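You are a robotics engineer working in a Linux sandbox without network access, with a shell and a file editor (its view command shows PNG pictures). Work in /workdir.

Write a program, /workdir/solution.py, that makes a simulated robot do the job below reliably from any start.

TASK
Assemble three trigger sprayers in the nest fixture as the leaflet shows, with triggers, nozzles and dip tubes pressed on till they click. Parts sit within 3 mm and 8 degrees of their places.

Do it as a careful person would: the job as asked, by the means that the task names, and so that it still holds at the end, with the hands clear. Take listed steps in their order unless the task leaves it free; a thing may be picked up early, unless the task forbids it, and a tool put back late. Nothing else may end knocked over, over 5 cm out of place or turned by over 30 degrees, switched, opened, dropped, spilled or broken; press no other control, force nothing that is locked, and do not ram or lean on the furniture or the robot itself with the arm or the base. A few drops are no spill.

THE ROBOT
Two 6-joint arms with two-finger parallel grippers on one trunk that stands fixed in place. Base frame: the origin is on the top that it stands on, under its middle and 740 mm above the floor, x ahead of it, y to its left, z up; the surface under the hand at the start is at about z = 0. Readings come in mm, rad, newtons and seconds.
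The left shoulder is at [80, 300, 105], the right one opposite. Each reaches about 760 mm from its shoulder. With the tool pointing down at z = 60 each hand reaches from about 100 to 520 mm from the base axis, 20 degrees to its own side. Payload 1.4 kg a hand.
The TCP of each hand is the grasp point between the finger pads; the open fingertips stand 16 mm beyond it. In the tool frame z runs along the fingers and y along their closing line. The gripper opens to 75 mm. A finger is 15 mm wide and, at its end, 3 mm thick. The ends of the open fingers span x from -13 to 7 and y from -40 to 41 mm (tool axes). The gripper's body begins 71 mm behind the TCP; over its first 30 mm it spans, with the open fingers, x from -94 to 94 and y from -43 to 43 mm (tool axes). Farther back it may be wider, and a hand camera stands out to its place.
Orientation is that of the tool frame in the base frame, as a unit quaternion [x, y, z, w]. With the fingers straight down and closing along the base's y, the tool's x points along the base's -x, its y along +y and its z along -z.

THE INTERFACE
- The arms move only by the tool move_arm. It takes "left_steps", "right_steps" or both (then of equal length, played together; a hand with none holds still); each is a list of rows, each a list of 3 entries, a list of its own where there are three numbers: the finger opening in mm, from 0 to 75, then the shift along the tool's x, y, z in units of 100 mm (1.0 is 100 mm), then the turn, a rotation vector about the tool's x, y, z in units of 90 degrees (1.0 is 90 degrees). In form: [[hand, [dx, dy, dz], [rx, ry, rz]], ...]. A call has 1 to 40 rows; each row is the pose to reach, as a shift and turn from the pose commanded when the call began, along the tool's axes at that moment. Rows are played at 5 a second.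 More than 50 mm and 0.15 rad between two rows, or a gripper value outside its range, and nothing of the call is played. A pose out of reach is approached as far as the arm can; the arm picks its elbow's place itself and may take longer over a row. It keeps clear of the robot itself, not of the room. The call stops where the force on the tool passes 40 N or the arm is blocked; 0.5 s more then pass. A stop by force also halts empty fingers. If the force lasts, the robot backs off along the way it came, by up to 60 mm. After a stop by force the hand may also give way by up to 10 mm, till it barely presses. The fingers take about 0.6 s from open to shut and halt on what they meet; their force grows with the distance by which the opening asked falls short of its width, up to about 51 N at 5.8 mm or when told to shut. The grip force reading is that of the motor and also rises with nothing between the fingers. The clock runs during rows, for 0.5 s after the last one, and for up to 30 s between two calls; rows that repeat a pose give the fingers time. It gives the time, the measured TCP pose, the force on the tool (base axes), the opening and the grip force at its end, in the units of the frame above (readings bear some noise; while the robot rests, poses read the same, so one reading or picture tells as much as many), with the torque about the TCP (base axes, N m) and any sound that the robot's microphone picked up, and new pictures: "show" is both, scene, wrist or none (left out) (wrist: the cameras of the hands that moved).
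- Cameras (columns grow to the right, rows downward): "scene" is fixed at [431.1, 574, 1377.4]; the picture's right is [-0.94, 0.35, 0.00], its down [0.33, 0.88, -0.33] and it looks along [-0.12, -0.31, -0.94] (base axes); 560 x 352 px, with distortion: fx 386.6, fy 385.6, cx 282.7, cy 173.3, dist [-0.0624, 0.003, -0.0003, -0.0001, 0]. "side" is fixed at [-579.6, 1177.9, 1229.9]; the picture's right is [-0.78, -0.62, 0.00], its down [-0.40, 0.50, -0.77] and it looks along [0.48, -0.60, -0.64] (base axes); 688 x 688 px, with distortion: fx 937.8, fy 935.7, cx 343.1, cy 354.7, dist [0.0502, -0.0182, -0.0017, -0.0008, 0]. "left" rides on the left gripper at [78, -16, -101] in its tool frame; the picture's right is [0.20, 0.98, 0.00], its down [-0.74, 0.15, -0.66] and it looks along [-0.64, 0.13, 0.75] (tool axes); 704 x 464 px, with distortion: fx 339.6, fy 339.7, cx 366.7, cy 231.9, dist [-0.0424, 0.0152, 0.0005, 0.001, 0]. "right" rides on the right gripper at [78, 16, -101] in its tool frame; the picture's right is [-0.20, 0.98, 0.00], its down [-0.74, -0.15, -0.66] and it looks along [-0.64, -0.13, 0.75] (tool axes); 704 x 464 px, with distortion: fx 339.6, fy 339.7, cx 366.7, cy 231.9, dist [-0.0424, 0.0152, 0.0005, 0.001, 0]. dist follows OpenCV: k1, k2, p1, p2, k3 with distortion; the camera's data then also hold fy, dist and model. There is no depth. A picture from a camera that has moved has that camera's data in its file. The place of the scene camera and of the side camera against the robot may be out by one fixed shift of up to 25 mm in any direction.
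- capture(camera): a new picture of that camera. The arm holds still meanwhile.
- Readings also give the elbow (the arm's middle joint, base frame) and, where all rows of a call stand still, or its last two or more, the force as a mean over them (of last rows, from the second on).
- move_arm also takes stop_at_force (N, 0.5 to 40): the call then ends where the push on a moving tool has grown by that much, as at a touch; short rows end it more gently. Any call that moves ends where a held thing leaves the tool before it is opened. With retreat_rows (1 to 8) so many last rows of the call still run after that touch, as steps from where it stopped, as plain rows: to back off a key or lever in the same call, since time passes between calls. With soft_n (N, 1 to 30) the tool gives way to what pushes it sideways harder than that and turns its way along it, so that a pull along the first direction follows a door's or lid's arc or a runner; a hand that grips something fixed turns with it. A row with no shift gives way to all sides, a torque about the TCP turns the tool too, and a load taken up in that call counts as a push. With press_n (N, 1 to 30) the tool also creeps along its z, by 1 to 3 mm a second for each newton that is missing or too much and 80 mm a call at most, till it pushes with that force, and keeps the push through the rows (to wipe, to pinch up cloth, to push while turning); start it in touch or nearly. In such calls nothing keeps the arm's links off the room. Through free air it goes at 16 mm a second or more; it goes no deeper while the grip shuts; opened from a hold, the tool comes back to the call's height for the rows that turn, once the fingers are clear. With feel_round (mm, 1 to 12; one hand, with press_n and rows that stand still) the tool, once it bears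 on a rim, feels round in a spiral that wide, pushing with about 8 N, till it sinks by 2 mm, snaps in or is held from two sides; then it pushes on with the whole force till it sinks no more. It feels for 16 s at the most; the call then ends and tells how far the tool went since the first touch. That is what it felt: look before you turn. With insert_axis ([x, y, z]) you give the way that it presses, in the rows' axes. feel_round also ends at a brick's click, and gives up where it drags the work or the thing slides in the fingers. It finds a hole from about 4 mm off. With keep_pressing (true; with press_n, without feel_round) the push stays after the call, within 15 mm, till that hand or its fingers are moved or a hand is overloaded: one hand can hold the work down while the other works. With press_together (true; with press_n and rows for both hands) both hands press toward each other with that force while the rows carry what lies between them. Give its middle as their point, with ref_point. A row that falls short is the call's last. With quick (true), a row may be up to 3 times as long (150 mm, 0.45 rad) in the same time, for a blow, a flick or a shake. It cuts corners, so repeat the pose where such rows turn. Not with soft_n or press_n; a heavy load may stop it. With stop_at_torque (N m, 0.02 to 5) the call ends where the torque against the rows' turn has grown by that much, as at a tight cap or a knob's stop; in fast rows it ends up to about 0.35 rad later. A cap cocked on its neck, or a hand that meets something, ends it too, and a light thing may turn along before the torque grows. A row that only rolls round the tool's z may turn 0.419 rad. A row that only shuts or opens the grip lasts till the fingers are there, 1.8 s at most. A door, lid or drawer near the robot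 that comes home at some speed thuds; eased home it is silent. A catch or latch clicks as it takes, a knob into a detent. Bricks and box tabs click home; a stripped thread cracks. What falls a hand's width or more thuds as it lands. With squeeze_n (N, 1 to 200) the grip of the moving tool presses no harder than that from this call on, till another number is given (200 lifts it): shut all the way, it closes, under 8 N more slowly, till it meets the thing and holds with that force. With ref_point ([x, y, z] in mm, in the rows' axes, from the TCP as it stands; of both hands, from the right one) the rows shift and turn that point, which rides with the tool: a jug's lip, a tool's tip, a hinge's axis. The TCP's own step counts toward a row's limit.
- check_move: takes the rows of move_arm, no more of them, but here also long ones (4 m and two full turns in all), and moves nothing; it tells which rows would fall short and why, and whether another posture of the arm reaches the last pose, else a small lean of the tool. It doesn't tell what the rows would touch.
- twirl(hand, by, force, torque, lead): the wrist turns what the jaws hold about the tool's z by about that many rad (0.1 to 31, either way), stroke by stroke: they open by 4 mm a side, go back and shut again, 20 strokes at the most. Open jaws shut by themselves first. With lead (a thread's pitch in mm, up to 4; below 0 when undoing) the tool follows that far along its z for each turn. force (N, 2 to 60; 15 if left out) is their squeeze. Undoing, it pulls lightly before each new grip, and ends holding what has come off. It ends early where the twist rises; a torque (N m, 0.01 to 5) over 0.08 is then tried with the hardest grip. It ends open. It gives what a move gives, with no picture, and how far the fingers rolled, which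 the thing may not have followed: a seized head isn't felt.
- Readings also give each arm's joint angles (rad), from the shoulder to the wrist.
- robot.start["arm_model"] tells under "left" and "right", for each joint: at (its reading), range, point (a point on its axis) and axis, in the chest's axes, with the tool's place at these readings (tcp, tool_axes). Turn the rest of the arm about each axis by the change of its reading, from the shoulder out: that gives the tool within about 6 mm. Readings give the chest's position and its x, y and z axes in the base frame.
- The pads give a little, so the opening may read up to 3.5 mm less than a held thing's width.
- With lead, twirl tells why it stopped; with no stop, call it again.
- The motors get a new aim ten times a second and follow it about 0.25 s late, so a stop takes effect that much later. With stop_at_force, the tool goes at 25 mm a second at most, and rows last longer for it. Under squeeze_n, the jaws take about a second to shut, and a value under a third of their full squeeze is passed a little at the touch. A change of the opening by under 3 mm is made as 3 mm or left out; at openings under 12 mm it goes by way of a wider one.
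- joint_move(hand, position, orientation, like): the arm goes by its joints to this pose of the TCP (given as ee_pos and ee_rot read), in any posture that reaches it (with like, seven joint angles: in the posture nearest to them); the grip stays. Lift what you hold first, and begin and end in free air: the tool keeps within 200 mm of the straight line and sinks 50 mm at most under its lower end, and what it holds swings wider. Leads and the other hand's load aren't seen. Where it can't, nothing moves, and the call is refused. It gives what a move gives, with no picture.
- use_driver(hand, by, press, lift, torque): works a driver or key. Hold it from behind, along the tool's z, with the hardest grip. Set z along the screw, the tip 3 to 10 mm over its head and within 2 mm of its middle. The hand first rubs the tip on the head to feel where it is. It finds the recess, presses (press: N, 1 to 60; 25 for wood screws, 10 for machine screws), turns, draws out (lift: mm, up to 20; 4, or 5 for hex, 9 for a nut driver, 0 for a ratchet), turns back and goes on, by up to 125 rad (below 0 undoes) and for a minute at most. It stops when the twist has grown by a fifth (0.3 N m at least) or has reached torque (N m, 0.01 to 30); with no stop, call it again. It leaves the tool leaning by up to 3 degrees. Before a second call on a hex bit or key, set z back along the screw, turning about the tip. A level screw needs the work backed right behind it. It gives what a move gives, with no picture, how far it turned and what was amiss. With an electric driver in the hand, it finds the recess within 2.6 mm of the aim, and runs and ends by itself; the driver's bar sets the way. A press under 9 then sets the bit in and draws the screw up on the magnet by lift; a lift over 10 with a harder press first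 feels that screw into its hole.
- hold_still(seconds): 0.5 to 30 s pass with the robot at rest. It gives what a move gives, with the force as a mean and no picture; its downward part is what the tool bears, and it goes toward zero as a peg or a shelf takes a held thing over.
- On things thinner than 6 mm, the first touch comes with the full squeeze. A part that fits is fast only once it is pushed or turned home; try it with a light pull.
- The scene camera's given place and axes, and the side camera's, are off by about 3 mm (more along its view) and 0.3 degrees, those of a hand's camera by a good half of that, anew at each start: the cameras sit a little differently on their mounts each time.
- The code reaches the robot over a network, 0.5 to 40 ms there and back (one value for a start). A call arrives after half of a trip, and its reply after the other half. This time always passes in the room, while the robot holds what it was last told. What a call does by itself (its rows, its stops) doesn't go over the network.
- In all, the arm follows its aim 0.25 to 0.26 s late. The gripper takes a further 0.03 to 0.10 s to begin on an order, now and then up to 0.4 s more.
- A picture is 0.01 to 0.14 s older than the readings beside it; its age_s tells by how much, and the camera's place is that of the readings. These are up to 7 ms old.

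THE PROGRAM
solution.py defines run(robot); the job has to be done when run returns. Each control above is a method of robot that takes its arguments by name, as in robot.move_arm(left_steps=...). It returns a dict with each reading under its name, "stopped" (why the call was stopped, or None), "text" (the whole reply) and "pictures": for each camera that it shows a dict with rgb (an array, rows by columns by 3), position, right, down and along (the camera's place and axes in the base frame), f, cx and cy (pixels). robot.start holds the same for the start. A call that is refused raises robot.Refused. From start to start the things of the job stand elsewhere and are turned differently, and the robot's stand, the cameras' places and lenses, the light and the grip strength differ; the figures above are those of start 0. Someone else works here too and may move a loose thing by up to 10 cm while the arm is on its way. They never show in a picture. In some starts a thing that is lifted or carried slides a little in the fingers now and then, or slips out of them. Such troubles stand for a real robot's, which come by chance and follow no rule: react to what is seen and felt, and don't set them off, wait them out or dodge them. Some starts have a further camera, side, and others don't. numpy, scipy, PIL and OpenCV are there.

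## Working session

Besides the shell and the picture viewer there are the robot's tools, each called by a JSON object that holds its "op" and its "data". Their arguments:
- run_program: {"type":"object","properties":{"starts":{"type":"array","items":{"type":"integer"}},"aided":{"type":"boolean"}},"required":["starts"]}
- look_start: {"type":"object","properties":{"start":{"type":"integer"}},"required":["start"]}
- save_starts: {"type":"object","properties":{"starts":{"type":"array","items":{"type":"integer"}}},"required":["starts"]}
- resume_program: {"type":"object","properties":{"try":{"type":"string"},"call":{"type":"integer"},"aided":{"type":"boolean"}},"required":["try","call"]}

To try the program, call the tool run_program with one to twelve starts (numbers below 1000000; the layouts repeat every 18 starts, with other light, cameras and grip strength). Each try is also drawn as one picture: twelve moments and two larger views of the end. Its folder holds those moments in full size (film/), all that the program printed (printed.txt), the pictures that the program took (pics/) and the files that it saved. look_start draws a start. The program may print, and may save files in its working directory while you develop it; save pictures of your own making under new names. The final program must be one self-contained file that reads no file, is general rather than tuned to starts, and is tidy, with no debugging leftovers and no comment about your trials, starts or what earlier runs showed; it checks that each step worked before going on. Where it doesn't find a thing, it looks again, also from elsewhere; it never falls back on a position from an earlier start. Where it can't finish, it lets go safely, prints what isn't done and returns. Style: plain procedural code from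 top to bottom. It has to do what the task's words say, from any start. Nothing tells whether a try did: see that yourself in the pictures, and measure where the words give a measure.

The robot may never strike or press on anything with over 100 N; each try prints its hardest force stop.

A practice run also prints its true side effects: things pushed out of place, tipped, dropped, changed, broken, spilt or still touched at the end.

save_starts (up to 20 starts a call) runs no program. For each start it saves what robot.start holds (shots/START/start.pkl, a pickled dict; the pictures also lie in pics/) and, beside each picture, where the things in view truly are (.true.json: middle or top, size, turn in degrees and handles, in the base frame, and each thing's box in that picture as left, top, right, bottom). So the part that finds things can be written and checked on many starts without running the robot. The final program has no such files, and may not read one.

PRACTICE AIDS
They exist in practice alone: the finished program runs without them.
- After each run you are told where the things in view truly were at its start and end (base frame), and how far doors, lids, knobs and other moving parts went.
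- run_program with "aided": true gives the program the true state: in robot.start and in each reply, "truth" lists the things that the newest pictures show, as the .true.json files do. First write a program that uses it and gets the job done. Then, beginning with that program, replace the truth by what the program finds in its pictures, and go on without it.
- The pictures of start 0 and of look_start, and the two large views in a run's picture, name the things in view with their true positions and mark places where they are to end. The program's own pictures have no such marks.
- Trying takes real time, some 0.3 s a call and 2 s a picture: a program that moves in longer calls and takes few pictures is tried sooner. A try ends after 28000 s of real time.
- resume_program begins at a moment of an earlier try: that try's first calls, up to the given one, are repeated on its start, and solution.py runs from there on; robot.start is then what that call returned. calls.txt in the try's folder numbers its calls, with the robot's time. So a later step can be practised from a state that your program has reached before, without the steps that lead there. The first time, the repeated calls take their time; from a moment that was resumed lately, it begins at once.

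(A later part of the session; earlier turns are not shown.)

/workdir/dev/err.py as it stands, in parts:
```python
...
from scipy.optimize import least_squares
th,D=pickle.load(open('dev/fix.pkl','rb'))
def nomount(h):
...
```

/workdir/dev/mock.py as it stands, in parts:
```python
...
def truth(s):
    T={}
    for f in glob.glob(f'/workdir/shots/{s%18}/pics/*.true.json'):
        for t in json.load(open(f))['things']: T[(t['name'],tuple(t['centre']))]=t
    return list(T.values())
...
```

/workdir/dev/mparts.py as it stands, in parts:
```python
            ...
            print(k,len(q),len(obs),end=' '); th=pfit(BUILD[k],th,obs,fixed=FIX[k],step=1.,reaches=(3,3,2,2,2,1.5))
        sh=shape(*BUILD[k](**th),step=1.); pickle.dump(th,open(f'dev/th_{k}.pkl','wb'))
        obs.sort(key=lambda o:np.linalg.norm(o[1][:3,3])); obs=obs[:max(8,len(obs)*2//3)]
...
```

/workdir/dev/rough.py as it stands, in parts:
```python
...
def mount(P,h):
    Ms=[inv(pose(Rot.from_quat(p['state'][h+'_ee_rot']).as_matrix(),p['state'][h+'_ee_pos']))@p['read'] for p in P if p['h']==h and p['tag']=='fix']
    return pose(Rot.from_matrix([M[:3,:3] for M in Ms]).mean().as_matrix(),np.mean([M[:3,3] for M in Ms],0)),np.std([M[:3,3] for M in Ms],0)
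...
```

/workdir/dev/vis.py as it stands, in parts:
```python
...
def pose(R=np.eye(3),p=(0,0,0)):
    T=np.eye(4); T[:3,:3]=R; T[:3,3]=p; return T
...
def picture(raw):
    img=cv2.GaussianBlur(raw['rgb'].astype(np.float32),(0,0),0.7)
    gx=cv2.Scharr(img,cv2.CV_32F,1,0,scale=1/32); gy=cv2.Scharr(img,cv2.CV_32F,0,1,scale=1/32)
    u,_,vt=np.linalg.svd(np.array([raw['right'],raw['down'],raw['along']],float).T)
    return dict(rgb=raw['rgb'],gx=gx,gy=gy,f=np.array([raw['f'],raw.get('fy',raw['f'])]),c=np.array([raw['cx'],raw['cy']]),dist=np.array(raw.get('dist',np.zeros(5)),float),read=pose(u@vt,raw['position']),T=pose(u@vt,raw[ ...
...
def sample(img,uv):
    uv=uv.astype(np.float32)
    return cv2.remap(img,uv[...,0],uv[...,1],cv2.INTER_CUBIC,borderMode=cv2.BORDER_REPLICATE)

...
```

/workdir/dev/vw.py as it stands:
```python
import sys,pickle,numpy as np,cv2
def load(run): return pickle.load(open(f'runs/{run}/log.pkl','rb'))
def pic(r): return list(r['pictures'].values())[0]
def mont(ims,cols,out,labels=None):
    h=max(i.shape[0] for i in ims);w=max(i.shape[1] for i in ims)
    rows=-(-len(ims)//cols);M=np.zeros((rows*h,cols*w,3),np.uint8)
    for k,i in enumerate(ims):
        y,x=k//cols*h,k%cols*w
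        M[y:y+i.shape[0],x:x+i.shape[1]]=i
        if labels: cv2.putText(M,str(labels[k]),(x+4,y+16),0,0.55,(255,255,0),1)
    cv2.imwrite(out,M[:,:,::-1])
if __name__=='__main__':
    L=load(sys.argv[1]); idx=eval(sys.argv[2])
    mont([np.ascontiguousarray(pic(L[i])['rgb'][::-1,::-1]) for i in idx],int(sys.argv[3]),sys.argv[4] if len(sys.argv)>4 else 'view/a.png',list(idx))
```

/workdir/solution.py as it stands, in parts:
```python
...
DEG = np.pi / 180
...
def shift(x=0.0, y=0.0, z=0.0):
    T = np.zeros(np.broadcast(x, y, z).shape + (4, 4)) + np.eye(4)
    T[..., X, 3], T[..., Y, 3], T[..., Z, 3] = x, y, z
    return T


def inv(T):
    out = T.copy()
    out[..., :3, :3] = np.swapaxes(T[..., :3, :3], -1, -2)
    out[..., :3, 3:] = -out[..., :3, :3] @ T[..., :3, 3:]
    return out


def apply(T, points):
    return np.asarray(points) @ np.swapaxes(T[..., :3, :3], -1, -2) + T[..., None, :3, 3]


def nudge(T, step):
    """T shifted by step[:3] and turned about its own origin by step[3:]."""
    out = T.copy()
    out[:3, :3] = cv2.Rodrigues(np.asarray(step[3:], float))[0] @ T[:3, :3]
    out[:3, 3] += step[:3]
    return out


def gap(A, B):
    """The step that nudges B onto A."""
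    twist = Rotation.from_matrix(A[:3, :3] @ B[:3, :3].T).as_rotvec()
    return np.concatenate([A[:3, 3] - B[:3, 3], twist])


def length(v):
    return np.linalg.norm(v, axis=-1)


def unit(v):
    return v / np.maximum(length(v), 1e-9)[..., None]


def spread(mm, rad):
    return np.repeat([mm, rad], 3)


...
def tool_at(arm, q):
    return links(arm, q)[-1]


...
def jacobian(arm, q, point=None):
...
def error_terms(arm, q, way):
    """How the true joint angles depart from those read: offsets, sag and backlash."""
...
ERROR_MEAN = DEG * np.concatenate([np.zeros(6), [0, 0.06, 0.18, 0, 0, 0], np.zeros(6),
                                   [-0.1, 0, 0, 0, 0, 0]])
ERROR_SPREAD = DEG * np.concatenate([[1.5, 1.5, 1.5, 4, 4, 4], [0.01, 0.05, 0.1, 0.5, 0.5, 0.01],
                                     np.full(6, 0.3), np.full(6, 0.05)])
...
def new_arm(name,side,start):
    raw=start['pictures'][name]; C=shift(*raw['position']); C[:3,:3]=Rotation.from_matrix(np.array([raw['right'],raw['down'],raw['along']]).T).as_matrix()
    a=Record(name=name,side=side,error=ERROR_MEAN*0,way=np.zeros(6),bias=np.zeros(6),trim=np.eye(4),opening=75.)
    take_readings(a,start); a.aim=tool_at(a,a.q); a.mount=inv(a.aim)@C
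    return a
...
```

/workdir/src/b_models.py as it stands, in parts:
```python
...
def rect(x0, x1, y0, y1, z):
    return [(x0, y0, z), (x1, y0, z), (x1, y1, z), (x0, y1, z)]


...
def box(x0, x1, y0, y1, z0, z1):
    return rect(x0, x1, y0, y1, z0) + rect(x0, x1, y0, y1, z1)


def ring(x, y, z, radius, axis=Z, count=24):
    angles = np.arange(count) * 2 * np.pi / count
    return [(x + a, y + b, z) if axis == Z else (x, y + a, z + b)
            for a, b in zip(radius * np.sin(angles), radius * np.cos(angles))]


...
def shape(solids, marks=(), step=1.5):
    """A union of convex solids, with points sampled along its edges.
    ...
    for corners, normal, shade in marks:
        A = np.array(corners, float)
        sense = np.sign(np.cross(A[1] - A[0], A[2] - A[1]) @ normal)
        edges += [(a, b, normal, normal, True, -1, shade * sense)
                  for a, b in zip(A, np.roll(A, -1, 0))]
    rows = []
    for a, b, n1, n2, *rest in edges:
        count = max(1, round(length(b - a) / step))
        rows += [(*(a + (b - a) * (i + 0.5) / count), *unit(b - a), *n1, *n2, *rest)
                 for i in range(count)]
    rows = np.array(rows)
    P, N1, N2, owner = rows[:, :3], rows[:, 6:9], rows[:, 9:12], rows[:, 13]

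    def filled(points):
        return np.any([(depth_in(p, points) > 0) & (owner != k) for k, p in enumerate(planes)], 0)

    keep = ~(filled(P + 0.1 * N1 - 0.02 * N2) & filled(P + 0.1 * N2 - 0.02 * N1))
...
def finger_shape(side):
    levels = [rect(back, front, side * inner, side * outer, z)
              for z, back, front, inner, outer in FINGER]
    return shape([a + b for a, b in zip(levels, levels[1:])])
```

View /workdir/view/a.png

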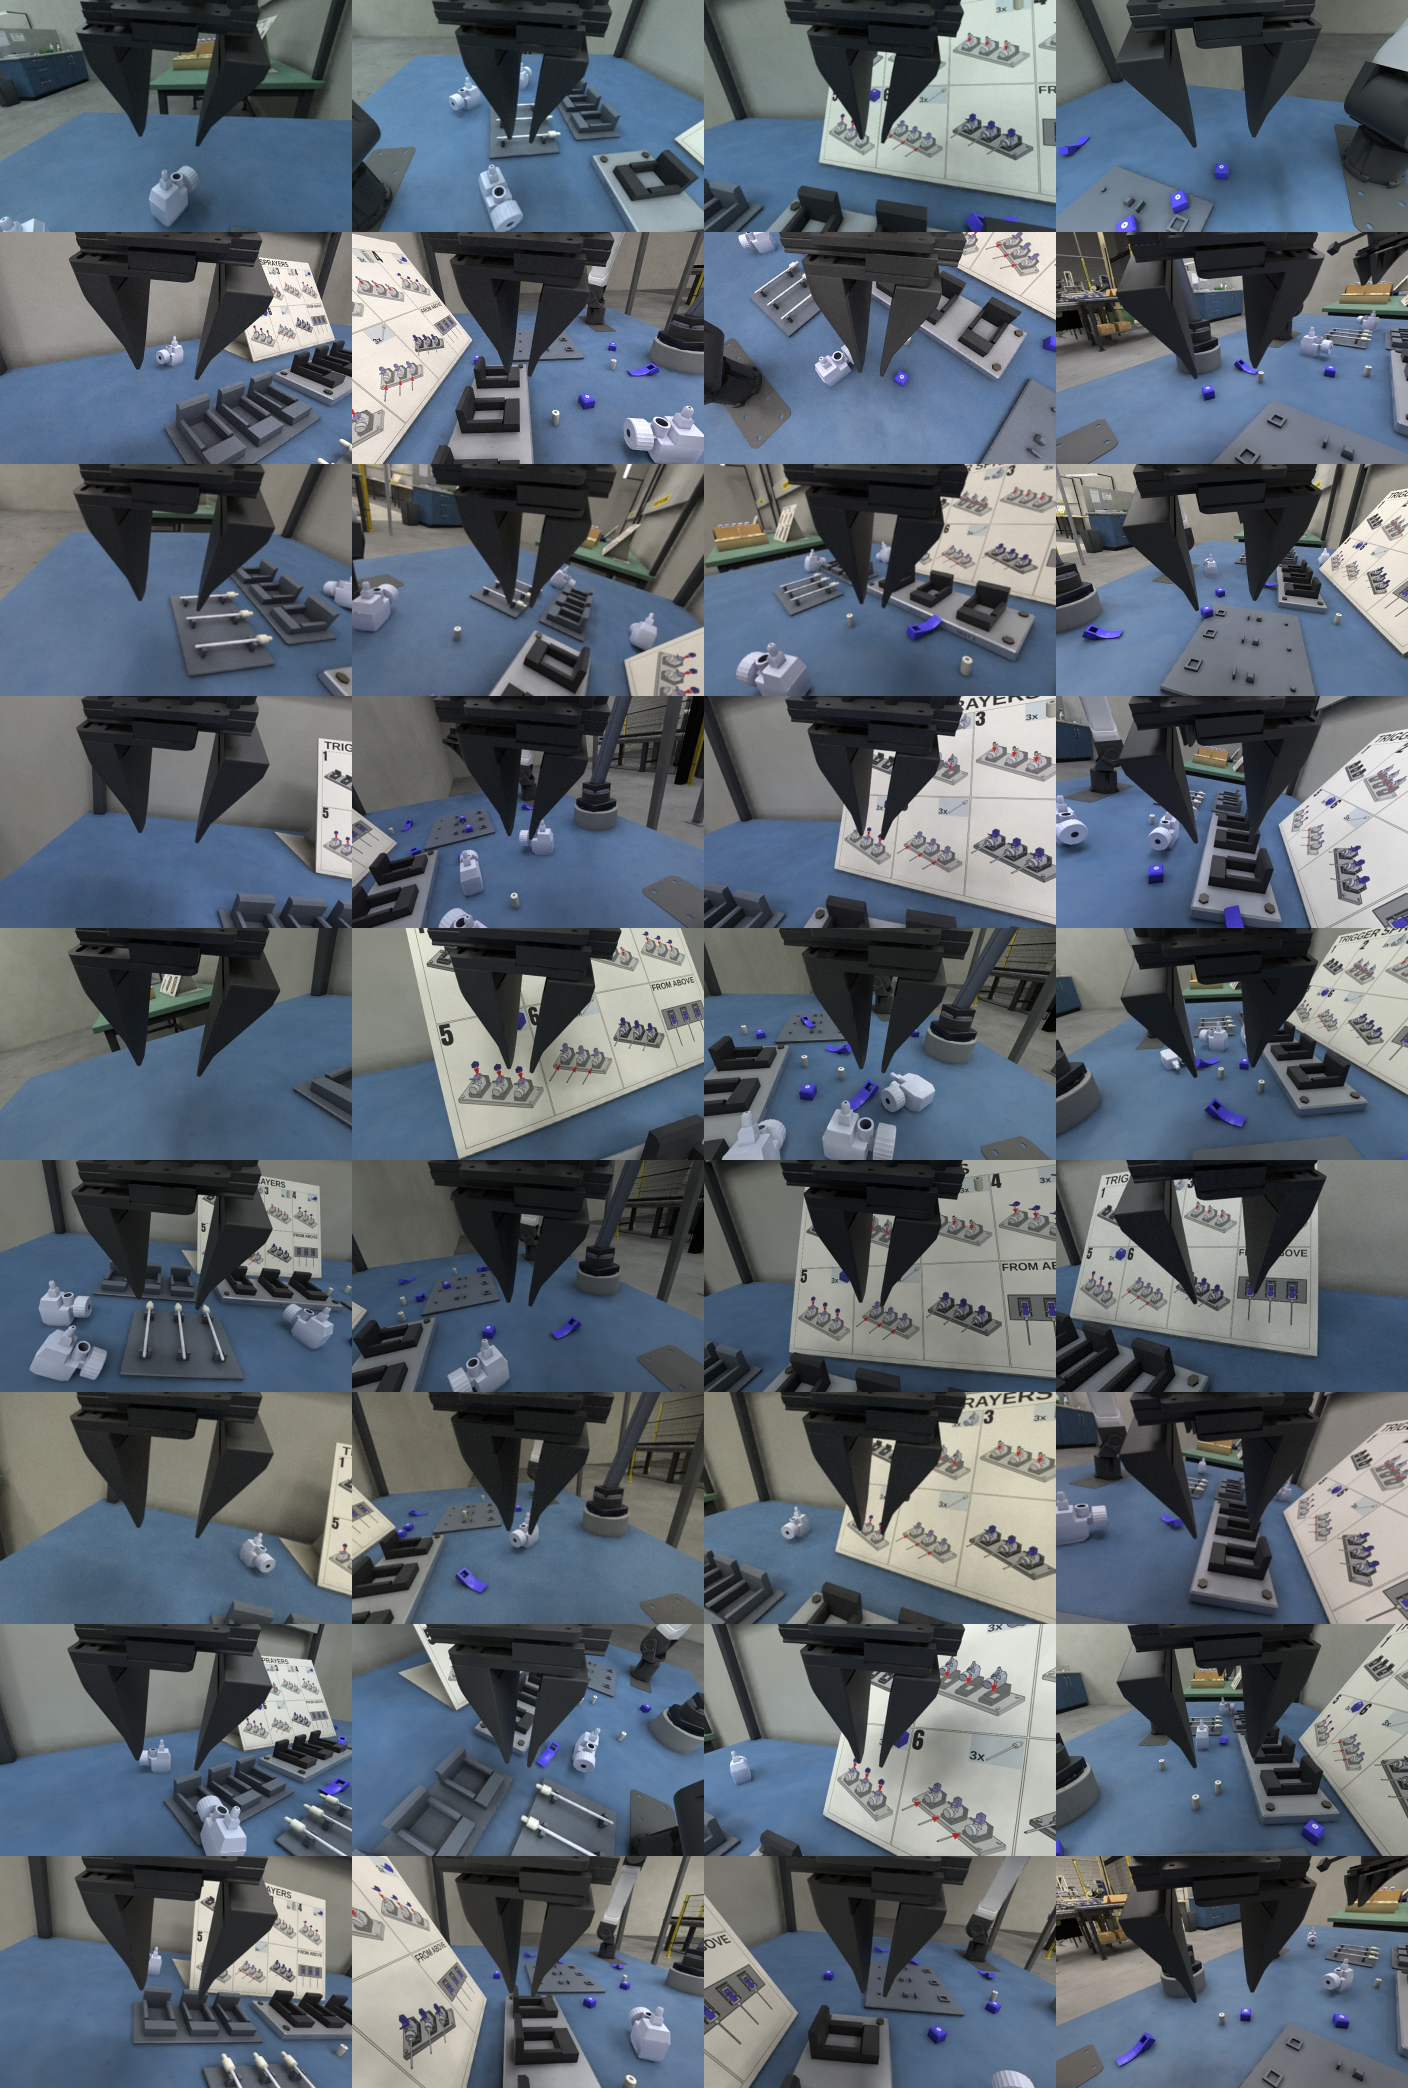

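```bash
cd /workdir
cat > src/d_see.py <<'E'
# ---------------------------------------------------------------- pictures

def new_thing(kind, pose, mm=10.0, rad=0.2):
    """A thing's pose is fitted about its home, to which it is held as firmly as told."""
    return Record(kind=kind, shape=SHAPES[kind], pose=pose, home=pose,
                  firm=np.diag(spread(mm, rad) ** -2.0))


def fingers_at(tool, width):
    return [new_thing(kind, tool @ shift(y=side * width / 2), 1e-3, 1e-5)
            for kind, side in (("finger+", 1), ("finger-", -1))]


def camera_pose(raw):
    T = shift(*raw["position"])
    T[:3, :3] = Rotation.from_matrix(
        np.transpose([raw["right"], raw["down"], raw["along"]])).as_matrix()
    return T


def new_view(arm, raw):
    smooth = cv2.GaussianBlur(raw["rgb"].astype(np.float32), (0, 0), 0.7)
    gx = cv2.Scharr(smooth, cv2.CV_32F, 1, 0).astype(np.int16)
    gy = cv2.Scharr(smooth, cv2.CV_32F, 0, 1).astype(np.int16)
    view = Record(arm=arm, q=arm.q, width=arm.width, terms=error_terms(arm, arm.q, arm.way),
                  rgb=raw["rgb"], gx=gx, gy=gy, grain=max(np.median(length(gx[::4, ::4])), 12.0),
                  size=np.array(raw["rgb"].shape[1::-1]), centre=np.array([raw["cx"], raw["cy"]]),
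                  focal=np.array([raw["f"], raw.get("fy", raw["f"])]),
                  lens=np.array(raw.get("dist", np.zeros(5)), float))
    place_camera(view)
    view.pose = view.home
    return view


def place_camera(view):
    """Set where the arm's model has the camera; give how that varies with the arm's errors."""
    q = view.q + view.terms @ view.arm.error
    view.home = tool_at(view.arm, q) @ view.arm.mount
    J = jacobian(view.arm, q, view.home[:3, 3])
    view.firm = np.linalg.inv(J @ J.T * 0.0012 ** 2 + np.diag(spread(0.15, 0.0005) ** 2))
    return J @ view.terms


def project(view, points):
    """Pixels of points that are given in the camera's frame."""
    z = np.maximum(points[..., Z], 1.0)
    x, y = np.clip(points[..., X] / z, -1.6, 1.6), np.clip(points[..., Y] / z, -1.6, 1.6)
    k1, k2, p1, p2, k3 = view.lens
    r = x * x + y * y
    gain = 1 + r * (k1 + r * (k2 + r * k3)) + 2 * (p1 * y + p2 * x)
    return np.stack([x * gain + p2 * r, y * gain + p1 * r], -1) * view.focal + view.centre


def pixels(view, points):
    return project(view, apply(inv(view.pose), points))


def rays(view, spots):
    K = np.diag([*view.focal, 1.0])
    K[:2, 2] = view.centre
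    flat = cv2.undistortPoints(np.array(spots, float).reshape(-1, 1, 2), K, view.lens)[:, 0]
    return unit(np.column_stack([flat, np.ones(len(flat))]))


def value_at(image, spots):
    """The image's values at the given pixels; zero outside it."""
    u, v = np.rint(spots[..., 0]).astype(int), np.rint(spots[..., 1]).astype(int)
    inside = (u >= 0) & (u < image.shape[1]) & (v >= 0) & (v < image.shape[0])
    return image[v * inside, u * inside] * inside


def silhouette(view, things, grow=0):
    mask = np.zeros(view.size[::-1], np.uint8)
    for thing in things:
        for solid in thing.shape.solids:
            points = apply(inv(view.pose) @ thing.pose, solid)
            if len(points) <= 16:
                points = np.linspace(points, points[:, None], 9).reshape(-1, 3)
            points = points[np.abs(points[:, :2]).max(1) < 1.6 * points[:, Z]]
            if len(points):
                outline = cv2.convexHull(np.rint(16 * project(view, points)).astype(np.int32))
                cv2.fillConvexPoly(mask, outline, 1, cv2.LINE_8, 4)
    return cv2.dilate(mask, None, iterations=grow) > 0


def own_fingers(view):
    return fingers_at(view.pose @ inv(view.arm.mount), view.width)


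def hidden(thing, eye, points, slack):
    """Which points lie behind the thing, shrunk by slack, as seen from the eye."""
    back = inv(thing.pose)
    eye = apply(back, [eye])[0]
    lines = apply(back, points) - eye
    out = np.zeros(len(points), bool)
    centre = thing.shape.middle - eye
    nearest = lines * np.clip(lines @ centre / (lines ** 2).sum(1), 0, 1)[:, None]
    near = np.flatnonzero(length(nearest - centre) < thing.shape.radius + 2)
    for planes in thing.shape.planes if len(near) else ():
        rate = lines[near] @ planes[:, :3].T
        rate[np.abs(rate) < 1e-9] = 1e-9
        t = -(planes[:, :3] @ eye + planes[:, 3] + slack) / rate
        out[near] |= np.where(rate < 0, t, 0).max(1) < np.where(rate > 0, t, 1).min(1).clip(max=1)
    return out


def visible_edges(view, thing, others):
    """Indices of the thing's edge samples that should show in the picture."""
    form = thing.shape
    toward = unit((inv(thing.pose) @ view.pose)[:3, 3] - form.points)
    a, b = (toward * form.n1).sum(1), (toward * form.n2).sum(1)
    index = np.flatnonzero((a * b < 0) | (form.sharp & (np.minimum(a, b) > 0.12)))
    spots = pixels(view, apply(thing.pose, form.points[index]))
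    index = index[((spots > 3) & (spots < view.size * [1, CLEAR_ROWS] - 4)).all(1)]
    for other in [thing] + [o for o in others if o is not thing]:
        if len(index):
            points = apply(thing.pose, form.points[index])
            index = index[~hidden(other, view.pose[:3, 3], points, 0.15)]
    return index


def find_edges(view, thing, others, reach):
    """The picture's strongest edges within reach pixels of each visible edge sample."""
    form = thing.shape
    index = visible_edges(view, thing, others)
    if len(index) < 10:
        return None
    spots = pixels(view, apply(thing.pose, form.points[index]))
    ahead = pixels(view, apply(thing.pose, form.points[index] + form.along[index])) - spots
    along = unit(ahead)
    across = along[:, ::-1] * [-1, 1]
    offsets = np.arange(-reach - 0.5, reach + 0.6, 0.5)
    probe = (spots[:, None] + offsets[:, None] * across[:, None]).astype(np.float32)
    gx, gy = (cv2.remap(g, probe, None, cv2.INTER_CUBIC) for g in (view.gx, view.gy))
    rise = gx * across[:, 0, None, None] + gy * across[:, 1, None, None]
    skew = length(gx * along[:, 0, None, None] + gy * along[:, 1, None, None])[:, 1:-1]
    power = length(rise) * (rise.sum(2) * form.shade[index, None] >= 0)
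    left, mid, right = power[:, :-2], power[:, 1:-1], power[:, 2:]
    peaks = np.where((mid >= left) & (mid > right) & (skew < 0.5 * mid), mid, 0)
    offsets = offsets[1:-1] + 0.25 * (left - right) / np.minimum(left - 2 * mid + right, -1e-6)
    best = np.argsort(-peaks, 1)[:, :3]
    peaks, offsets = np.take_along_axis(peaks, best, 1), np.take_along_axis(offsets, best, 1)
    peaks = peaks * (peaks > np.maximum(2.2 * view.grain, 0.3 * peaks[:, :1]))
    span = np.minimum(length(ahead) / 3, 1)
    return Record(view=view, thing=thing, index=index, spots=spots, across=across, span=span,
                  offsets=np.where(peaks > 0, offsets, 1e3),
                  weights=span[:, None] * peaks ** 2 / (peaks ** 2 + (7 * view.grain) ** 2))


def edge_misses(found):
    """For each sample: pixels to the nearest edge, its weight, and the slope in space."""
    view = found.view
    points = apply(found.thing.pose, found.thing.shape.points[found.index])
    seen = apply(inv(view.pose), points)
    misses = ((project(view, seen) - found.spots) * found.across).sum(1)[:, None] - found.offsets
    pick = np.arange(len(points)), np.abs(misses).argmin(1)
    flat = found.across * view.focal / seen[:, Z:]
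    slope = np.column_stack([flat, -(flat * seen[:, :2]).sum(1) / seen[:, Z]])
    return misses[pick], found.weights[pick], slope @ view.pose[:3, :3].T, points


def all_edges(views, things, others, reach):
    found = []
    for view in views:
        around = [*things, *others] + own_fingers(view)
        found += [find_edges(view, thing, around, reach) for thing in things]
    return [f for f in found if f]


def adjust(views, things, reaches, others=(), arms=()):
    """Fit the poses of cameras and things to the pictures, and the errors of the given arms."""
    nodes = [*views, *things]
    slot = {id(node): np.arange(6) + 6 * k for k, node in enumerate(nodes)}
    count = len(ERROR_MEAN)
    slot.update({id(arm): np.arange(count) + 6 * len(nodes) + count * k
                 for k, arm in enumerate(arms)})
    size = 6 * len(nodes) + count * len(arms)
    for reach in reaches:
        edges = all_edges(views, things, others, reach)
        for scale in (reach / 2, reach / 3, reach / 4):
            terms = [(slot[id(arm)], np.diag(1 / ERROR_SPREAD),
                      (arm.error - ERROR_MEAN) / ERROR_SPREAD) for arm in arms]
            for k, node in enumerate(nodes):
                columns, J = slot[id(node)], np.eye(6)
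                if k < len(views) and id(node.arm) in slot:
                    columns = np.concatenate([columns, slot[id(node.arm)]])
                    J = np.hstack([J, -place_camera(node)])
                root = np.linalg.cholesky(node.firm).T
                terms.append((columns, root @ J, root @ gap(node.pose, node.home)))
            for found in edges:
                miss, weight, slope, points = edge_misses(found)
                root = np.sqrt(weight) / (1 + (miss / scale) ** 2) / max(scale, 0.7)
                J = np.hstack([slope, np.cross(points - found.thing.pose[:3, 3], slope),
                               -slope, -np.cross(points - found.view.pose[:3, 3], slope)])
                terms.append((np.concatenate([slot[id(found.thing)], slot[id(found.view)]]),
                              J * root[:, None], miss * root))
            H, b = np.zeros((size, size)), np.zeros(size)
            for columns, J, miss in terms:
                H[np.ix_(columns, columns)] += J.T @ J
                b[columns] += J.T @ miss
            step = -np.linalg.solve(H, b)
            for node in nodes:
                node.pose = nudge(node.pose, step[slot[id(node)]])
            for arm in arms:
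                arm.error = arm.error + step[slot[id(arm)]]


def edge_share(views, thing, others=()):
    """The share of the thing's visible edges that the pictures bear out, and how many show."""
    hits = total = 0.0
    for found in all_edges(views, [thing], others, 1.5):
        hits += found.span @ (np.abs(found.offsets).min(1) < 0.9)
        total += found.span.sum()
    return hits / max(total, 1e-9), total


# ---------------------------------------------------------------- calibration

def fit_mount(arm, views):
    """Find how the camera sits on the hand from the outlines of its own fingers."""
    given = arm.mount
    firm = np.diag(spread(4, 0.003) ** -2.0)
    for reach in (14, 9, 5, 3, 2):
        edges = []
        for view in views:
            local = Record(**{**vars(view), "pose": arm.mount})
            fingers = fingers_at(np.eye(4), view.width)
            edges += [find_edges(local, finger, fingers, reach) for finger in fingers]
        for scale in (reach / 2, reach / 3, reach / 4):
            H, b = firm.copy(), firm @ gap(arm.mount, given)
            for found in filter(None, edges):
                found.view.pose = arm.mount
                miss, weight, slope, points = edge_misses(found)
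                weight = weight / (1 + (miss / scale) ** 2) ** 2 / (2 * scale) ** 2
                J = -np.hstack([slope, np.cross(points - arm.mount[:3, 3], slope)])
                H += J.T @ (J * weight[:, None])
                b += J.T @ (miss * weight)
            arm.mount = nudge(arm.mount, -np.linalg.solve(H, b))


def rough_calibration(arm, views):
    """Find the joint offsets at which the lines of sight to matched features meet."""
    sift = cv2.SIFT_create(900, contrastThreshold=0.015)
    features = []
    for view in views:
        clear = ~silhouette(view, own_fingers(view), 8)
        clear[int(CLEAR_ROWS * len(clear)):] = False
        keys, looks = sift.detectAndCompute(view.rgb, clear.astype(np.uint8))
        features.append((rays(view, [k.pt for k in keys]), looks) if len(keys) > 8 else None)
    pairs = []
    for i, j in zip(*np.triu_indices(len(views), 1)):
        if features[i] and features[j]:
            matches = cv2.BFMatcher().knnMatch(features[i][1], features[j][1], 2)
            matches = [m for m, second in matches if m.distance < 0.75 * second.distance]
            pairs += [(i, j, *features[i][0][m.queryIdx], *features[j][0][m.trainIdx],
                       min(1, 20 / len(matches))) for m in matches]
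    if len(pairs) < 40:
        return False
    pairs = np.array(pairs)

    def misses(error):
        cameras = tool_at(arm, [v.q + v.terms @ error for v in views]) @ arm.mount
        A, B = cameras[pairs[:, 0].astype(int)], cameras[pairs[:, 1].astype(int)]
        a = np.einsum("nij,nj->ni", A[:, :3, :3], pairs[:, 2:5])
        b = np.einsum("nij,nj->ni", B[:, :3, :3], pairs[:, 5:8])
        base = unit((B - A)[:, :3, 3])
        return (np.cross(a, base) * b).sum(1) / np.hypot(
            length(np.cross(a, base)), length(np.cross(b, base)) + 1e-6)

    nudges = 1e-5 * np.eye(len(ERROR_MEAN))[1:6]
    for scale in np.geomspace(0.06, 0.002, 24):
        miss = misses(arm.error)
        J = np.transpose([misses(arm.error + d) - miss for d in nudges]) / 1e-5
        weight = pairs[:, 8] / (1 + (miss / scale) ** 2) ** 2 / (2 * scale) ** 2
        firm = ERROR_SPREAD[1:6] ** -2.0
        arm.error[1:6] -= np.linalg.solve(J.T @ (J * weight[:, None]) + np.diag(firm),
                                          J.T @ (miss * weight) + firm * arm.error[1:6])
    for view in views:
        place_camera(view)
        view.pose = view.home
    return np.mean(np.abs(miss) < 0.005) > 0.25


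E
python3 - <<'E'
s=open('src/b_models.py').read()
s=s.replace("*unit(b - a), *n1","*(b - a) / count, *n1")
s+='''CLEAR_ROWS = 0.78               # the gripper's body fills a hand picture below this share

SHAPES = {"finger+": finger_shape(1), "finger-": finger_shape(-1)}


'''
s=s.replace('''    return shape([a + b for a, b in zip(levels, levels[1:])])
''','''    form = shape([a + b for a, b in zip(levels, levels[1:])])
    form.sharp[:] = False
    form.n1[form.points[:, Z] < -41] = 0
    return form
''')
open('src/b_models.py','w').write(s)
E
cat > dev/off.py <<'E'
"""offline helpers around src/*"""
import sys,glob,pickle,time,os; sys.path.insert(0,'/workdir/dev')
for f in sorted(glob.glob('/workdir/src/*.py')): exec(compile(open(f).read(),f,'exec'))
from vw import mont
from mock import truth
np.set_printoptions(linewidth=200,suppress=True,precision=2)
RUNS=sorted(glob.glob('/workdir/runs/011_*'))
def nominal(s):
    T=shift(77.6,-16*s,-101.5); T[:3,:3]=Rotation.from_matrix(np.array([[.2*s,.98,0],[-.74,.15*s,-.66],[-.64,.13*s,.75]]).T).as_matrix(); return nudge(T,[0,0,0,0,0,-.0035*s])
def load_views(run):
    L=pickle.load(open(run+'/log.pkl','rb'))
    arms={n:Record(name=n,side=s,error=ERROR_MEAN.copy(),mount=nominal(s),trim=np.eye(4)) for n,s in(('left',1),('right',-1))}; V=[]
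    for r in L:
        a=arms[r['h']]; a.q,a.way,a.width=r['q'],r['way'],r['w']; V.append(new_view(a,r['raw']))
    return list(arms.values()),V
def overlay(v,things,size=500,pad=15,gamma=.7,crop=None,dots=True):
    U=[pixels(v,apply(t.pose,t.shape.points[visible_edges(v,t,list(things)+own_fingers(v))])) for t in things]
    A=np.array([[0,0],v.size]) if crop is None else pixels(v,np.vstack([apply(t.pose,t.shape.corners) for t in crop])).clip(0,v.size)
    if crop is None: pad=0
    lo,hi=A.min(0)-pad,A.max(0)+pad; s=size/(hi-lo).max()
    im=cv2.warpAffine(v.rgb,np.array([[-s,0,s*hi[0]],[0,-s,s*hi[1]]]),tuple(((hi-lo)*s).astype(int).tolist()),flags=cv2.INTER_CUBIC)
    im=((im/255.)**gamma*255).astype(np.uint8)
    if dots:
      for k,u in enumerate(U):
        for x,y in (hi-u)*s: cv2.circle(im,(int(x*16),int(y*16)),8,[(255,0,0),(0,255,0),(255,255,0),(255,0,255)][k%4],-1,cv2.LINE_AA,4)
    return im
def mosaic(V,x0=-80,x1=720,y0=-450,y1=780,s=1.,z=0,T=np.eye(4)):
    Yg,Xg=np.meshgrid(np.arange(y1,y0,-1/s),np.arange(x1,x0,-1/s)); P=apply(T,np.stack([Xg,Yg,Xg*0+z],-1))
    acc=0;W=1e-12
    for v in V:
        uv=pixels(v,P); m=~silhouette(v,own_fingers(v),5); m[360:]=0; d=v.pose[:3,3]-P
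        w=value_at(m,uv)*(d[...,2]/length(d)*200/length(d))**6
        acc=acc+cv2.remap(v.rgb,uv.astype(np.float32),None,cv2.INTER_LINEAR)*w[...,None]; W=W+w
    return ((acc/W[...,None]/255)**.7*255).astype(np.uint8)
E
cat > dev/t.py <<'E'
exec(open('dev/off.py').read())
ims=[];out={}
for run in RUNS:
    arms,V=load_views(run)
    for a in arms:
        v=[x for x in V if x.arm is a]; t=time.time(); g=a.mount; fit_mount(a,v[::2]); m1=gap(a.mount,g); a.mount=g; fit_mount(a,v[1::2]); t1=time.time()
        ok=rough_calibration(a,v[::2]); e1=a.error[1:6]/DEG; a.error=ERROR_MEAN.copy(); ok2=rough_calibration(a,v)
        print(run[-3:],a.name[0],m1[:3],gap(a.mount,g)[:3],gap(a.mount,g)[3:]/DEG,ok,e1,ok2,a.error[1:6]/DEG,'%.1f %.1f'%(t1-t,time.time()-t1))
    out[run]=[(a.mount,a.error) for a in arms]
    if len(ims)<4: ims.append(mosaic(V,s=.56))
pickle.dump(out,open('dev/cal0.pkl','wb'))
mont(ims,2,'view/a.png')
E
rm -f view/*.png; python3 dev/t.py
```

```text
110 l [ 2.61  0.05 -1.11] [ 2.56  0.02 -1.04] [-0.17 -0.03  0.02] False [-0.64  0.19  3.2   1.11 -0.4 ] False [-0.91 -0.28  3.56  1.05 -0.81] 0.3 2.3
110 r [ 0.08 -0.84  2.06] [ 0.06 -0.81  2.02] [-0.04 -0.21 -0.15] True [-0.24  0.04 -0.46  1.52 -1.93] True [-0.12 -0.04 -0.65  1.41 -1.94] 0.2 1.5
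112 l [ 0.2  -0.3   0.93] [ 0.02 -0.34  1.04] [-0.01 -0.12  0.07] False [-0.55 -0.47 -0.72 -2.42  1.1 ] False [-0.36  0.1  -1.6  -2.41  1.53] 0.3 1.9
112 r [-0.58 -0.1   2.84] [-0.78 -0.05  3.17] [-0.11  0.01 -0.03] True [ 0.49  0.34 -0.86 -2.04  1.91] True [ 0.14  0.26 -0.85 -2.18  1.77] 0.2 1.5
113 l [0.74 0.9  1.3 ] [0.61 0.95 1.52] [-0.04 -0.07  0.06] False [-0.07 -0.07  0.06  1.14  0.41] False [-0.45  0.45 -0.2   1.17  0.53] 0.3 2.1
113 r [1.09 1.17 0.63] [1.15 1.17 0.54] [ 0.1  -0.19 -0.02] False [-0.28 -0.7  -4.37  0.05  0.16] False [-0.26 -0.55 -2.38  0.34 -3.29] 0.2 1.2
115 l [ 3.07 -0.14 -2.76] [ 2.49 -0.19 -1.96] [-0.05 -0.01 -0.14] False [ 0.12 -0.36 -2.26  0.06 -3.12] False [-0.03 -0.85 -1.64  0.15 -3.14] 0.3 1.9
115 r [ 0.31 -0.08  1.07] [-0.19 -0.07  1.7 ] [-0.22 -0.03  0.02] True [-0.01  0.   -0.95 -0.4  -2.66] True [ 0.33 -0.38 -0.95 -0.28 -2.59] 0.2 1.6
116 l [-1.53  0.94  3.11] [-1.74  0.91  3.33] [-0.14 -0.06 -0.06] False [ 0.08  0.47  3.8   1.06 -3.65] False [-0.06  0.58  3.95  1.06 -3.64] 0.3 2.1
116 r [ 0.67 -0.31 -1.91] [ 0.49 -0.34 -1.58] [ 0.07 -0.23  0.05] False [ 0.25 -0.1  -0.63  1.83  1.42] True [ 0.01 -0.19 -0.86  1.9   1.12] 0.2 1.5
117 l [-0.47 -0.2  -0.55] [-0.37 -0.26 -0.66] [-0.25 -0.17 -0.03] False [-0.46 -0.7  -0.76  2.1   0.11] False [-0.34 -1.23 -0.23  2.13  0.19] 0.3 2.0
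117 r [0.06 0.07 5.43] [0.17 0.05 5.41] [-0.12  0.11 -0.01] True [ 0.55 -0.45 -2.17  1.75 -4.62] True [ 0.39  0.02 -2.71  1.6  -4.94] 0.3 1.5
118 l [ 1.05 -0.58  2.01] [ 0.94 -0.57  2.13] [-0.19 -0.03 -0.04] False [-0.29 -0.18 -1.86 -0.38  5.1 ] False [-0.54 -0.81 -0.96 -0.52  4.9 ] 0.3 2.0
118 r [ 1.3  -0.18  0.98] [ 1.27 -0.2   0.96] [ 0.02 -0.12 -0.09] True [-0.36  0.15  0.65  1.34 -4.88] True [-0.41  0.48  0.42  1.27 -4.86] 0.2 1.6
123 l [ 0.34 -0.85  1.9 ] [ 0.29 -0.89  1.94] [-0.06 -0.07  0.16] False [ 0.15  0.3   1.7   1.03 -1.47] True [ 0.13  0.06  1.98  1.01 -1.61] 0.3 2.0
123 r [ 2.05 -0.55  2.71] [ 2.   -0.52  2.83] [-0.08  0.03 -0.14] False [ 0.08 -0.42 -1.94  0.99 -0.46] True [ 0.14 -0.52 -2.03  1.13 -1.32] 0.2 1.5
124 l [2.33 1.56 2.6 ] [2.37 1.57 2.62] [-0.04 -0.    0.  ] False [-0.34  0.23  1.52 -0.25  1.53] False [-0.07 -1.02  3.35 -0.26  1.51] 0.3 2.1
124 r [ 2.03 -1.11 -0.05] [ 2.08 -1.07 -0.05] [-0.16 -0.15  0.02] False [0.18 0.06 1.3  0.35 0.48] True [-0.72  0.07  1.75  0.02  0.5 ] 0.2 1.3
```

View /workdir/view/a.png

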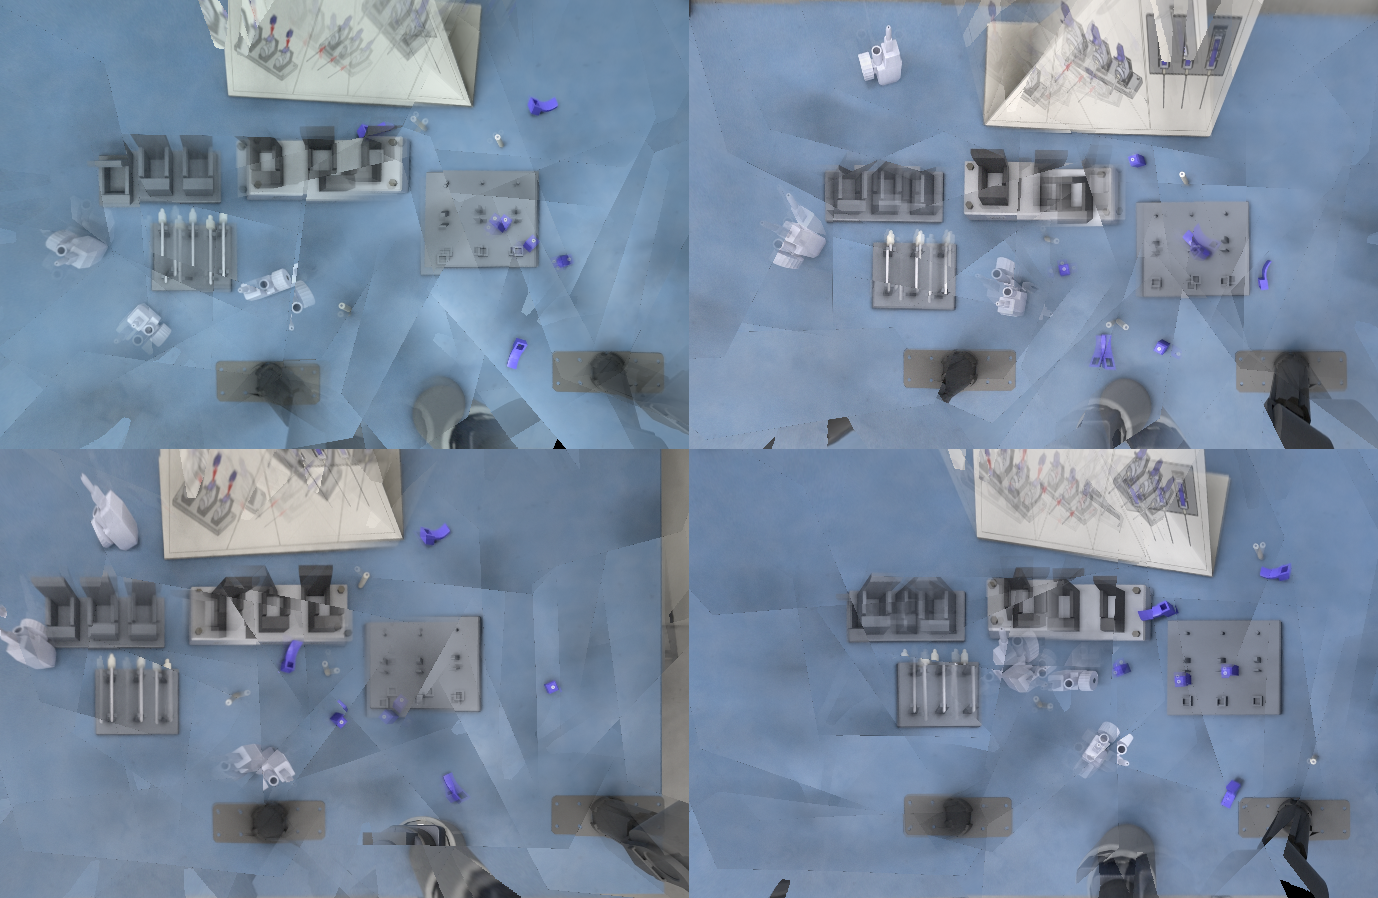

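```bash
cd /workdir && python3 - <<'E'
import pickle
for k in('body','trigger','nozzle','piston','tube'): print(k,{a:round(float(b),2) for a,b in pickle.load(open(f'dev/th_{k}.pkl','rb')).items()})
print({a:round(float(b),2) for a,b in pickle.load(open('dev/fix.pkl','rb'))[0].items()})
s=open('src/b_models.py').read()
s=s.replace('''CLEAR_ROWS =''','''NEST_PITCH, PLATE = 85.0, 14.0


def pockets(pitch, floor):
    solids = []
    for y in (-pitch, 0, pitch):
        near, far = y - 21.55, y + 21.55
        solids += [box(-34.4, -15.8, near, far, floor, floor + 14),
                   box(27.2, 36, near, far, floor, floor + 33.7)
                   + rect(30.2, 36, near, far, floor + 37.7)]
        solids += [box(-15.8, 27.2, y + s * 14.63, y + s * 21.55, floor, floor + 14.8)
                   + rect(-15.8, 27.2, y + s * 16.6, y + s * 21.55, floor + 16.8) for s in (-1, 1)]
    return solids


def plate(x, y, top, bevel):
    return box(-x, x, -y, y, 0, top - bevel) + rect(bevel - x, x - bevel, bevel - y, y - bevel, top)


def fixture_shape():
    bolts = [ring(x, y, PLATE, 6, count=6) + ring(x, y, PLATE + 3.4, 6, count=6)
             for x in (-36.5, 36.5) for y in (-128, 128)]
    return shape([plate(48.55, 140.05, PLATE, 2.1)] + pockets(NEST_PITCH, PLATE) + bolts, step=3)


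CLEAR_ROWS =''').replace('''finger_shape(-1)}''','''finger_shape(-1), "fixture": fixture_shape()}''')
open('src/b_models.py','w').write(s)
E
cat > dev/t.py <<'E'
exec(open('dev/off.py').read())
cal=pickle.load(open('dev/cal0.pkl','rb')); out={}
for run in RUNS:
    arms,V=load_views(run)
    for a,(m,e) in zip(arms,cal[run]): a.mount,a.error=m,e
    for v in V: place_camera(v); v.pose=v.home
    tu=min([t['centre'] for t in truth(int(run[-3:])) if 'tube' in t['name']],key=lambda c:c[1])
    F=new_thing('fixture',shift(tu[0]+147,tu[1]-190)); F.firm=np.diag(np.array([30,30,.01,1e-4,1e-4,.1])**-2.)
    t=time.time(); adjust(V,[F],(14,10,7,4,3,2),arms=arms)
    print(run[-3:],F.pose[:2,3]-tu[:2],gap(F.pose,np.eye(4))[5]/DEG,edge_share(V,F),arms[0].error[:6]/DEG,arms[1].error[:6]/DEG,round(time.time()-t))
    out[run]=([(a.mount,a.error) for a in arms],[v.pose for v in V],F.pose)
pickle.dump(out,open('dev/cal1.pkl','wb'))
E
python3 dev/t.py
cat >> dev/off.py <<'E'
def calibrated(run,f='dev/cal1.pkl'):
    arms,V=load_views(run); c=pickle.load(open('/workdir/'+f,'rb'))[run]
    for a,(m,e) in zip(arms,c[0]): a.mount,a.error=m,e
    for v,p in zip(V,c[1]): place_camera(v); v.pose=p
    return arms,V,c[2]
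def ticks(im,x0,x1,y0,y1,s):
    im=im.copy()
    for x in range(int(x0)//20*20+20,int(x1),20): cv2.putText(im,'-%d'%x,(0,int((x1-x)*s)+4),0,0.35,(255,255,0),1)
    for y in range(int(y0)//20*20+20,int(y1),20): cv2.putText(im,'|%d'%y,(int((y1-y)*s)-1,10),0,0.35,(255,255,0),1)
    return im
def best_views(V,P):
    def sc(v):
        m=~silhouette(v,own_fingers(v),3); m[360:]=0
        return -value_at(m,pixels(v,P)).mean()**3/length(P.mean(0)-v.pose[:3,3])
    return sorted(V,key=sc)
E
cat > dev/t.py <<'E'
exec(open('dev/off.py').read())
arms,V,F=calibrated(RUNS[1]); ims=[]
for (x0,x1,y0,y1) in((-70,70,160,410),(-230,-60,140,320),(-210,0,-390,-150)):
    P=apply(F,np.array([(x,y,8) for x in np.linspace(x0+20,x1-20,5) for y in np.linspace(y0+20,y1-20,5)]))
    B=best_views(V,P); ims.append(ticks(mosaic(B[:1],x0,x1,y0,y1,2.6,8,F),x0,x1,y0,y1,2.6))
    ims.append(overlay(B[1],[],700,20,crop=[Record(pose=np.eye(4),shape=Record(corners=P))]))
mont(ims,2,'view/a.png')
E
rm -f view/*.png; python3 dev/t.py
```

```text
body {'w': 13.94, 'L': 21.0, 'Lf': 18.67, 'Lb': 17.71, 'cz': 5.37, 'cx': 3.64, 'cxf': 3.05, 'cy': 2.3, 'h': 33.9, 'sx0': -6.47, 'tx0': -5.32, 'tx1': 17.25, 'tw': 11.64, 'th': 47.07, 'px': 3.62, 'pw': 5.06, 'ph': 58.34, 'pch': 59.98, 'pcw': 3.56, 'sr': 3.67, 'sh': 68.41, 'sr2': 2.56, 'H': 70.61, 'dr': 0.98, 'bx': -14.64, 'br': 7.27, 'bh': 49.17, 'bi': 5.16, 'nw': 6.92, 'ca': -41.19, 'cb': -25.69, 'cr0': 14.82, 'c0': -42.0, 'c1': -25.42, 'cr': 15.73, 'cc': 29.7, 'hr': 3.64}
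trigger {'w': 8.34, 'l': 8.33, 'h': 12.28, 'hw': 5.22, 'bw': 8.32, 't1': 11.49, 't2': 13.49, 't3': 17.74, 't4': 25.0, 'u0': 8.29, 'u1': 8.66, 'u2': 10.34, 'u3': 14.47, 'u4': 21.38, 'xt': -37.7, 'xu': -37.35}
nozzle {'w': 8.5, 'h': 13.14, 'tw': 6.59, 'H': 15.63, 'r': 2.96}
piston {'r': 4.91, 'r0': 3.24, 'z0': 1.15, 'z1': 19.0, 'r1': 4.86, 'H': 20.0, 'd': 1.81}
tube {'r': 1.92, 'L': 108.0, 'hr': 5.92, 'h0': -21.06, 'h1': -8.66, 'hc': 1.5, 'hr2': 3.9, 'sr': 3.05, 's1': -0.76, 'sr2': 1.89}
{'px': 48.57, 'py': 140.08, 'ph': 13.88, 'pc': 2.1, 'pitch': 85.0, 'x0': -34.4, 'x1': -15.81, 'x2': 27.18, 'x3': 36.02, 'w': 21.55, 'wi': 14.63, 'hf': 14.0, 'hs': 16.82, 'cs': 1.89, 'csh': 2.07, 'hb': 37.72, 'cb': 2.99, 'cbh': 4.01, 'bx': 36.47, 'by': 128.0, 'br': 5.97, 'bh': 3.43}
110 [ 139.37 -185.89] 0.5181903763687928 (np.float64(0.4529690967858682), np.float64(10925.592168738624)) [-0.26 -1.21  0.92  3.38  1.   -0.91] [ 1.08  0.08 -1.39 -0.07  1.71 -2.18] 1
112 [ 146.22 -192.8 ] -0.17761734686378491 (np.float64(0.553087499401435), np.float64(12323.859642199888)) [-0.35  0.03 -0.32 -1.   -2.36  1.78] [ 0.02 -1.29  1.8  -1.87 -2.32  2.25] 1
113 [ 148.71 -184.39] 0.2142132235363966 (np.float64(0.38232213611848126), np.float64(8712.315372146704)) [-0.44 -0.39 -0.07  0.56  1.1   0.17] [ 0.67  0.68 -2.15 -1.53  0.79 -2.92] 1
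115 [ 148.61 -191.47] -0.5396866643259588 (np.float64(0.6934501228970058), np.float64(12334.27010204079)) [ 0.95  0.06 -1.5  -1.57  0.19 -3.07] [-0.89 -0.07 -1.78 -0.16 -0.6  -2.74] 1
116 [ 145.42 -189.96] -0.037516036917592734 (np.float64(0.44169773851157756), np.float64(10993.171265890453)) [ 0.5  -0.16  0.17  4.17  1.05 -2.93] [ 0.1  -0.38 -0.93 -0.6   2.2   0.93] 1
117 [ 148.84 -180.75] 0.9899342053115598 (np.float64(0.559339297389572), np.float64(11793.418086133937)) [-0.39 -0.17 -0.7  -0.89  2.27  0.16] [-0.75  0.56 -0.36 -2.3   1.34 -7.15] 2
118 [ 148.37 -191.51] 0.06568474851874459 (np.float64(0.5495814518802504), np.float64(12525.089232790375)) [-0.05 -0.2  -1.07 -1.11 -0.36  4.98] [-0.62  0.16 -0.54  1.96  1.13 -5.25] 1
123 [ 143.37 -186.07] 0.9870493555593105 (np.float64(0.4850927046776223), np.float64(12612.090649982398)) [-0.42 -0.73  0.43  2.03  0.49 -1.83] [ 1.15 -0.14 -1.94 -1.52  1.54 -1.05] 1
124 [ 142.72 -192.62] -0.3539303213297512 (np.float64(0.3257190260617505), np.float64(9812.130814102868)) [ 0.44 -0.47 -0.08  2.71 -0.4   1.43] [ 0.12 -1.14  0.86  1.76  0.2   0.4 ] 1
```

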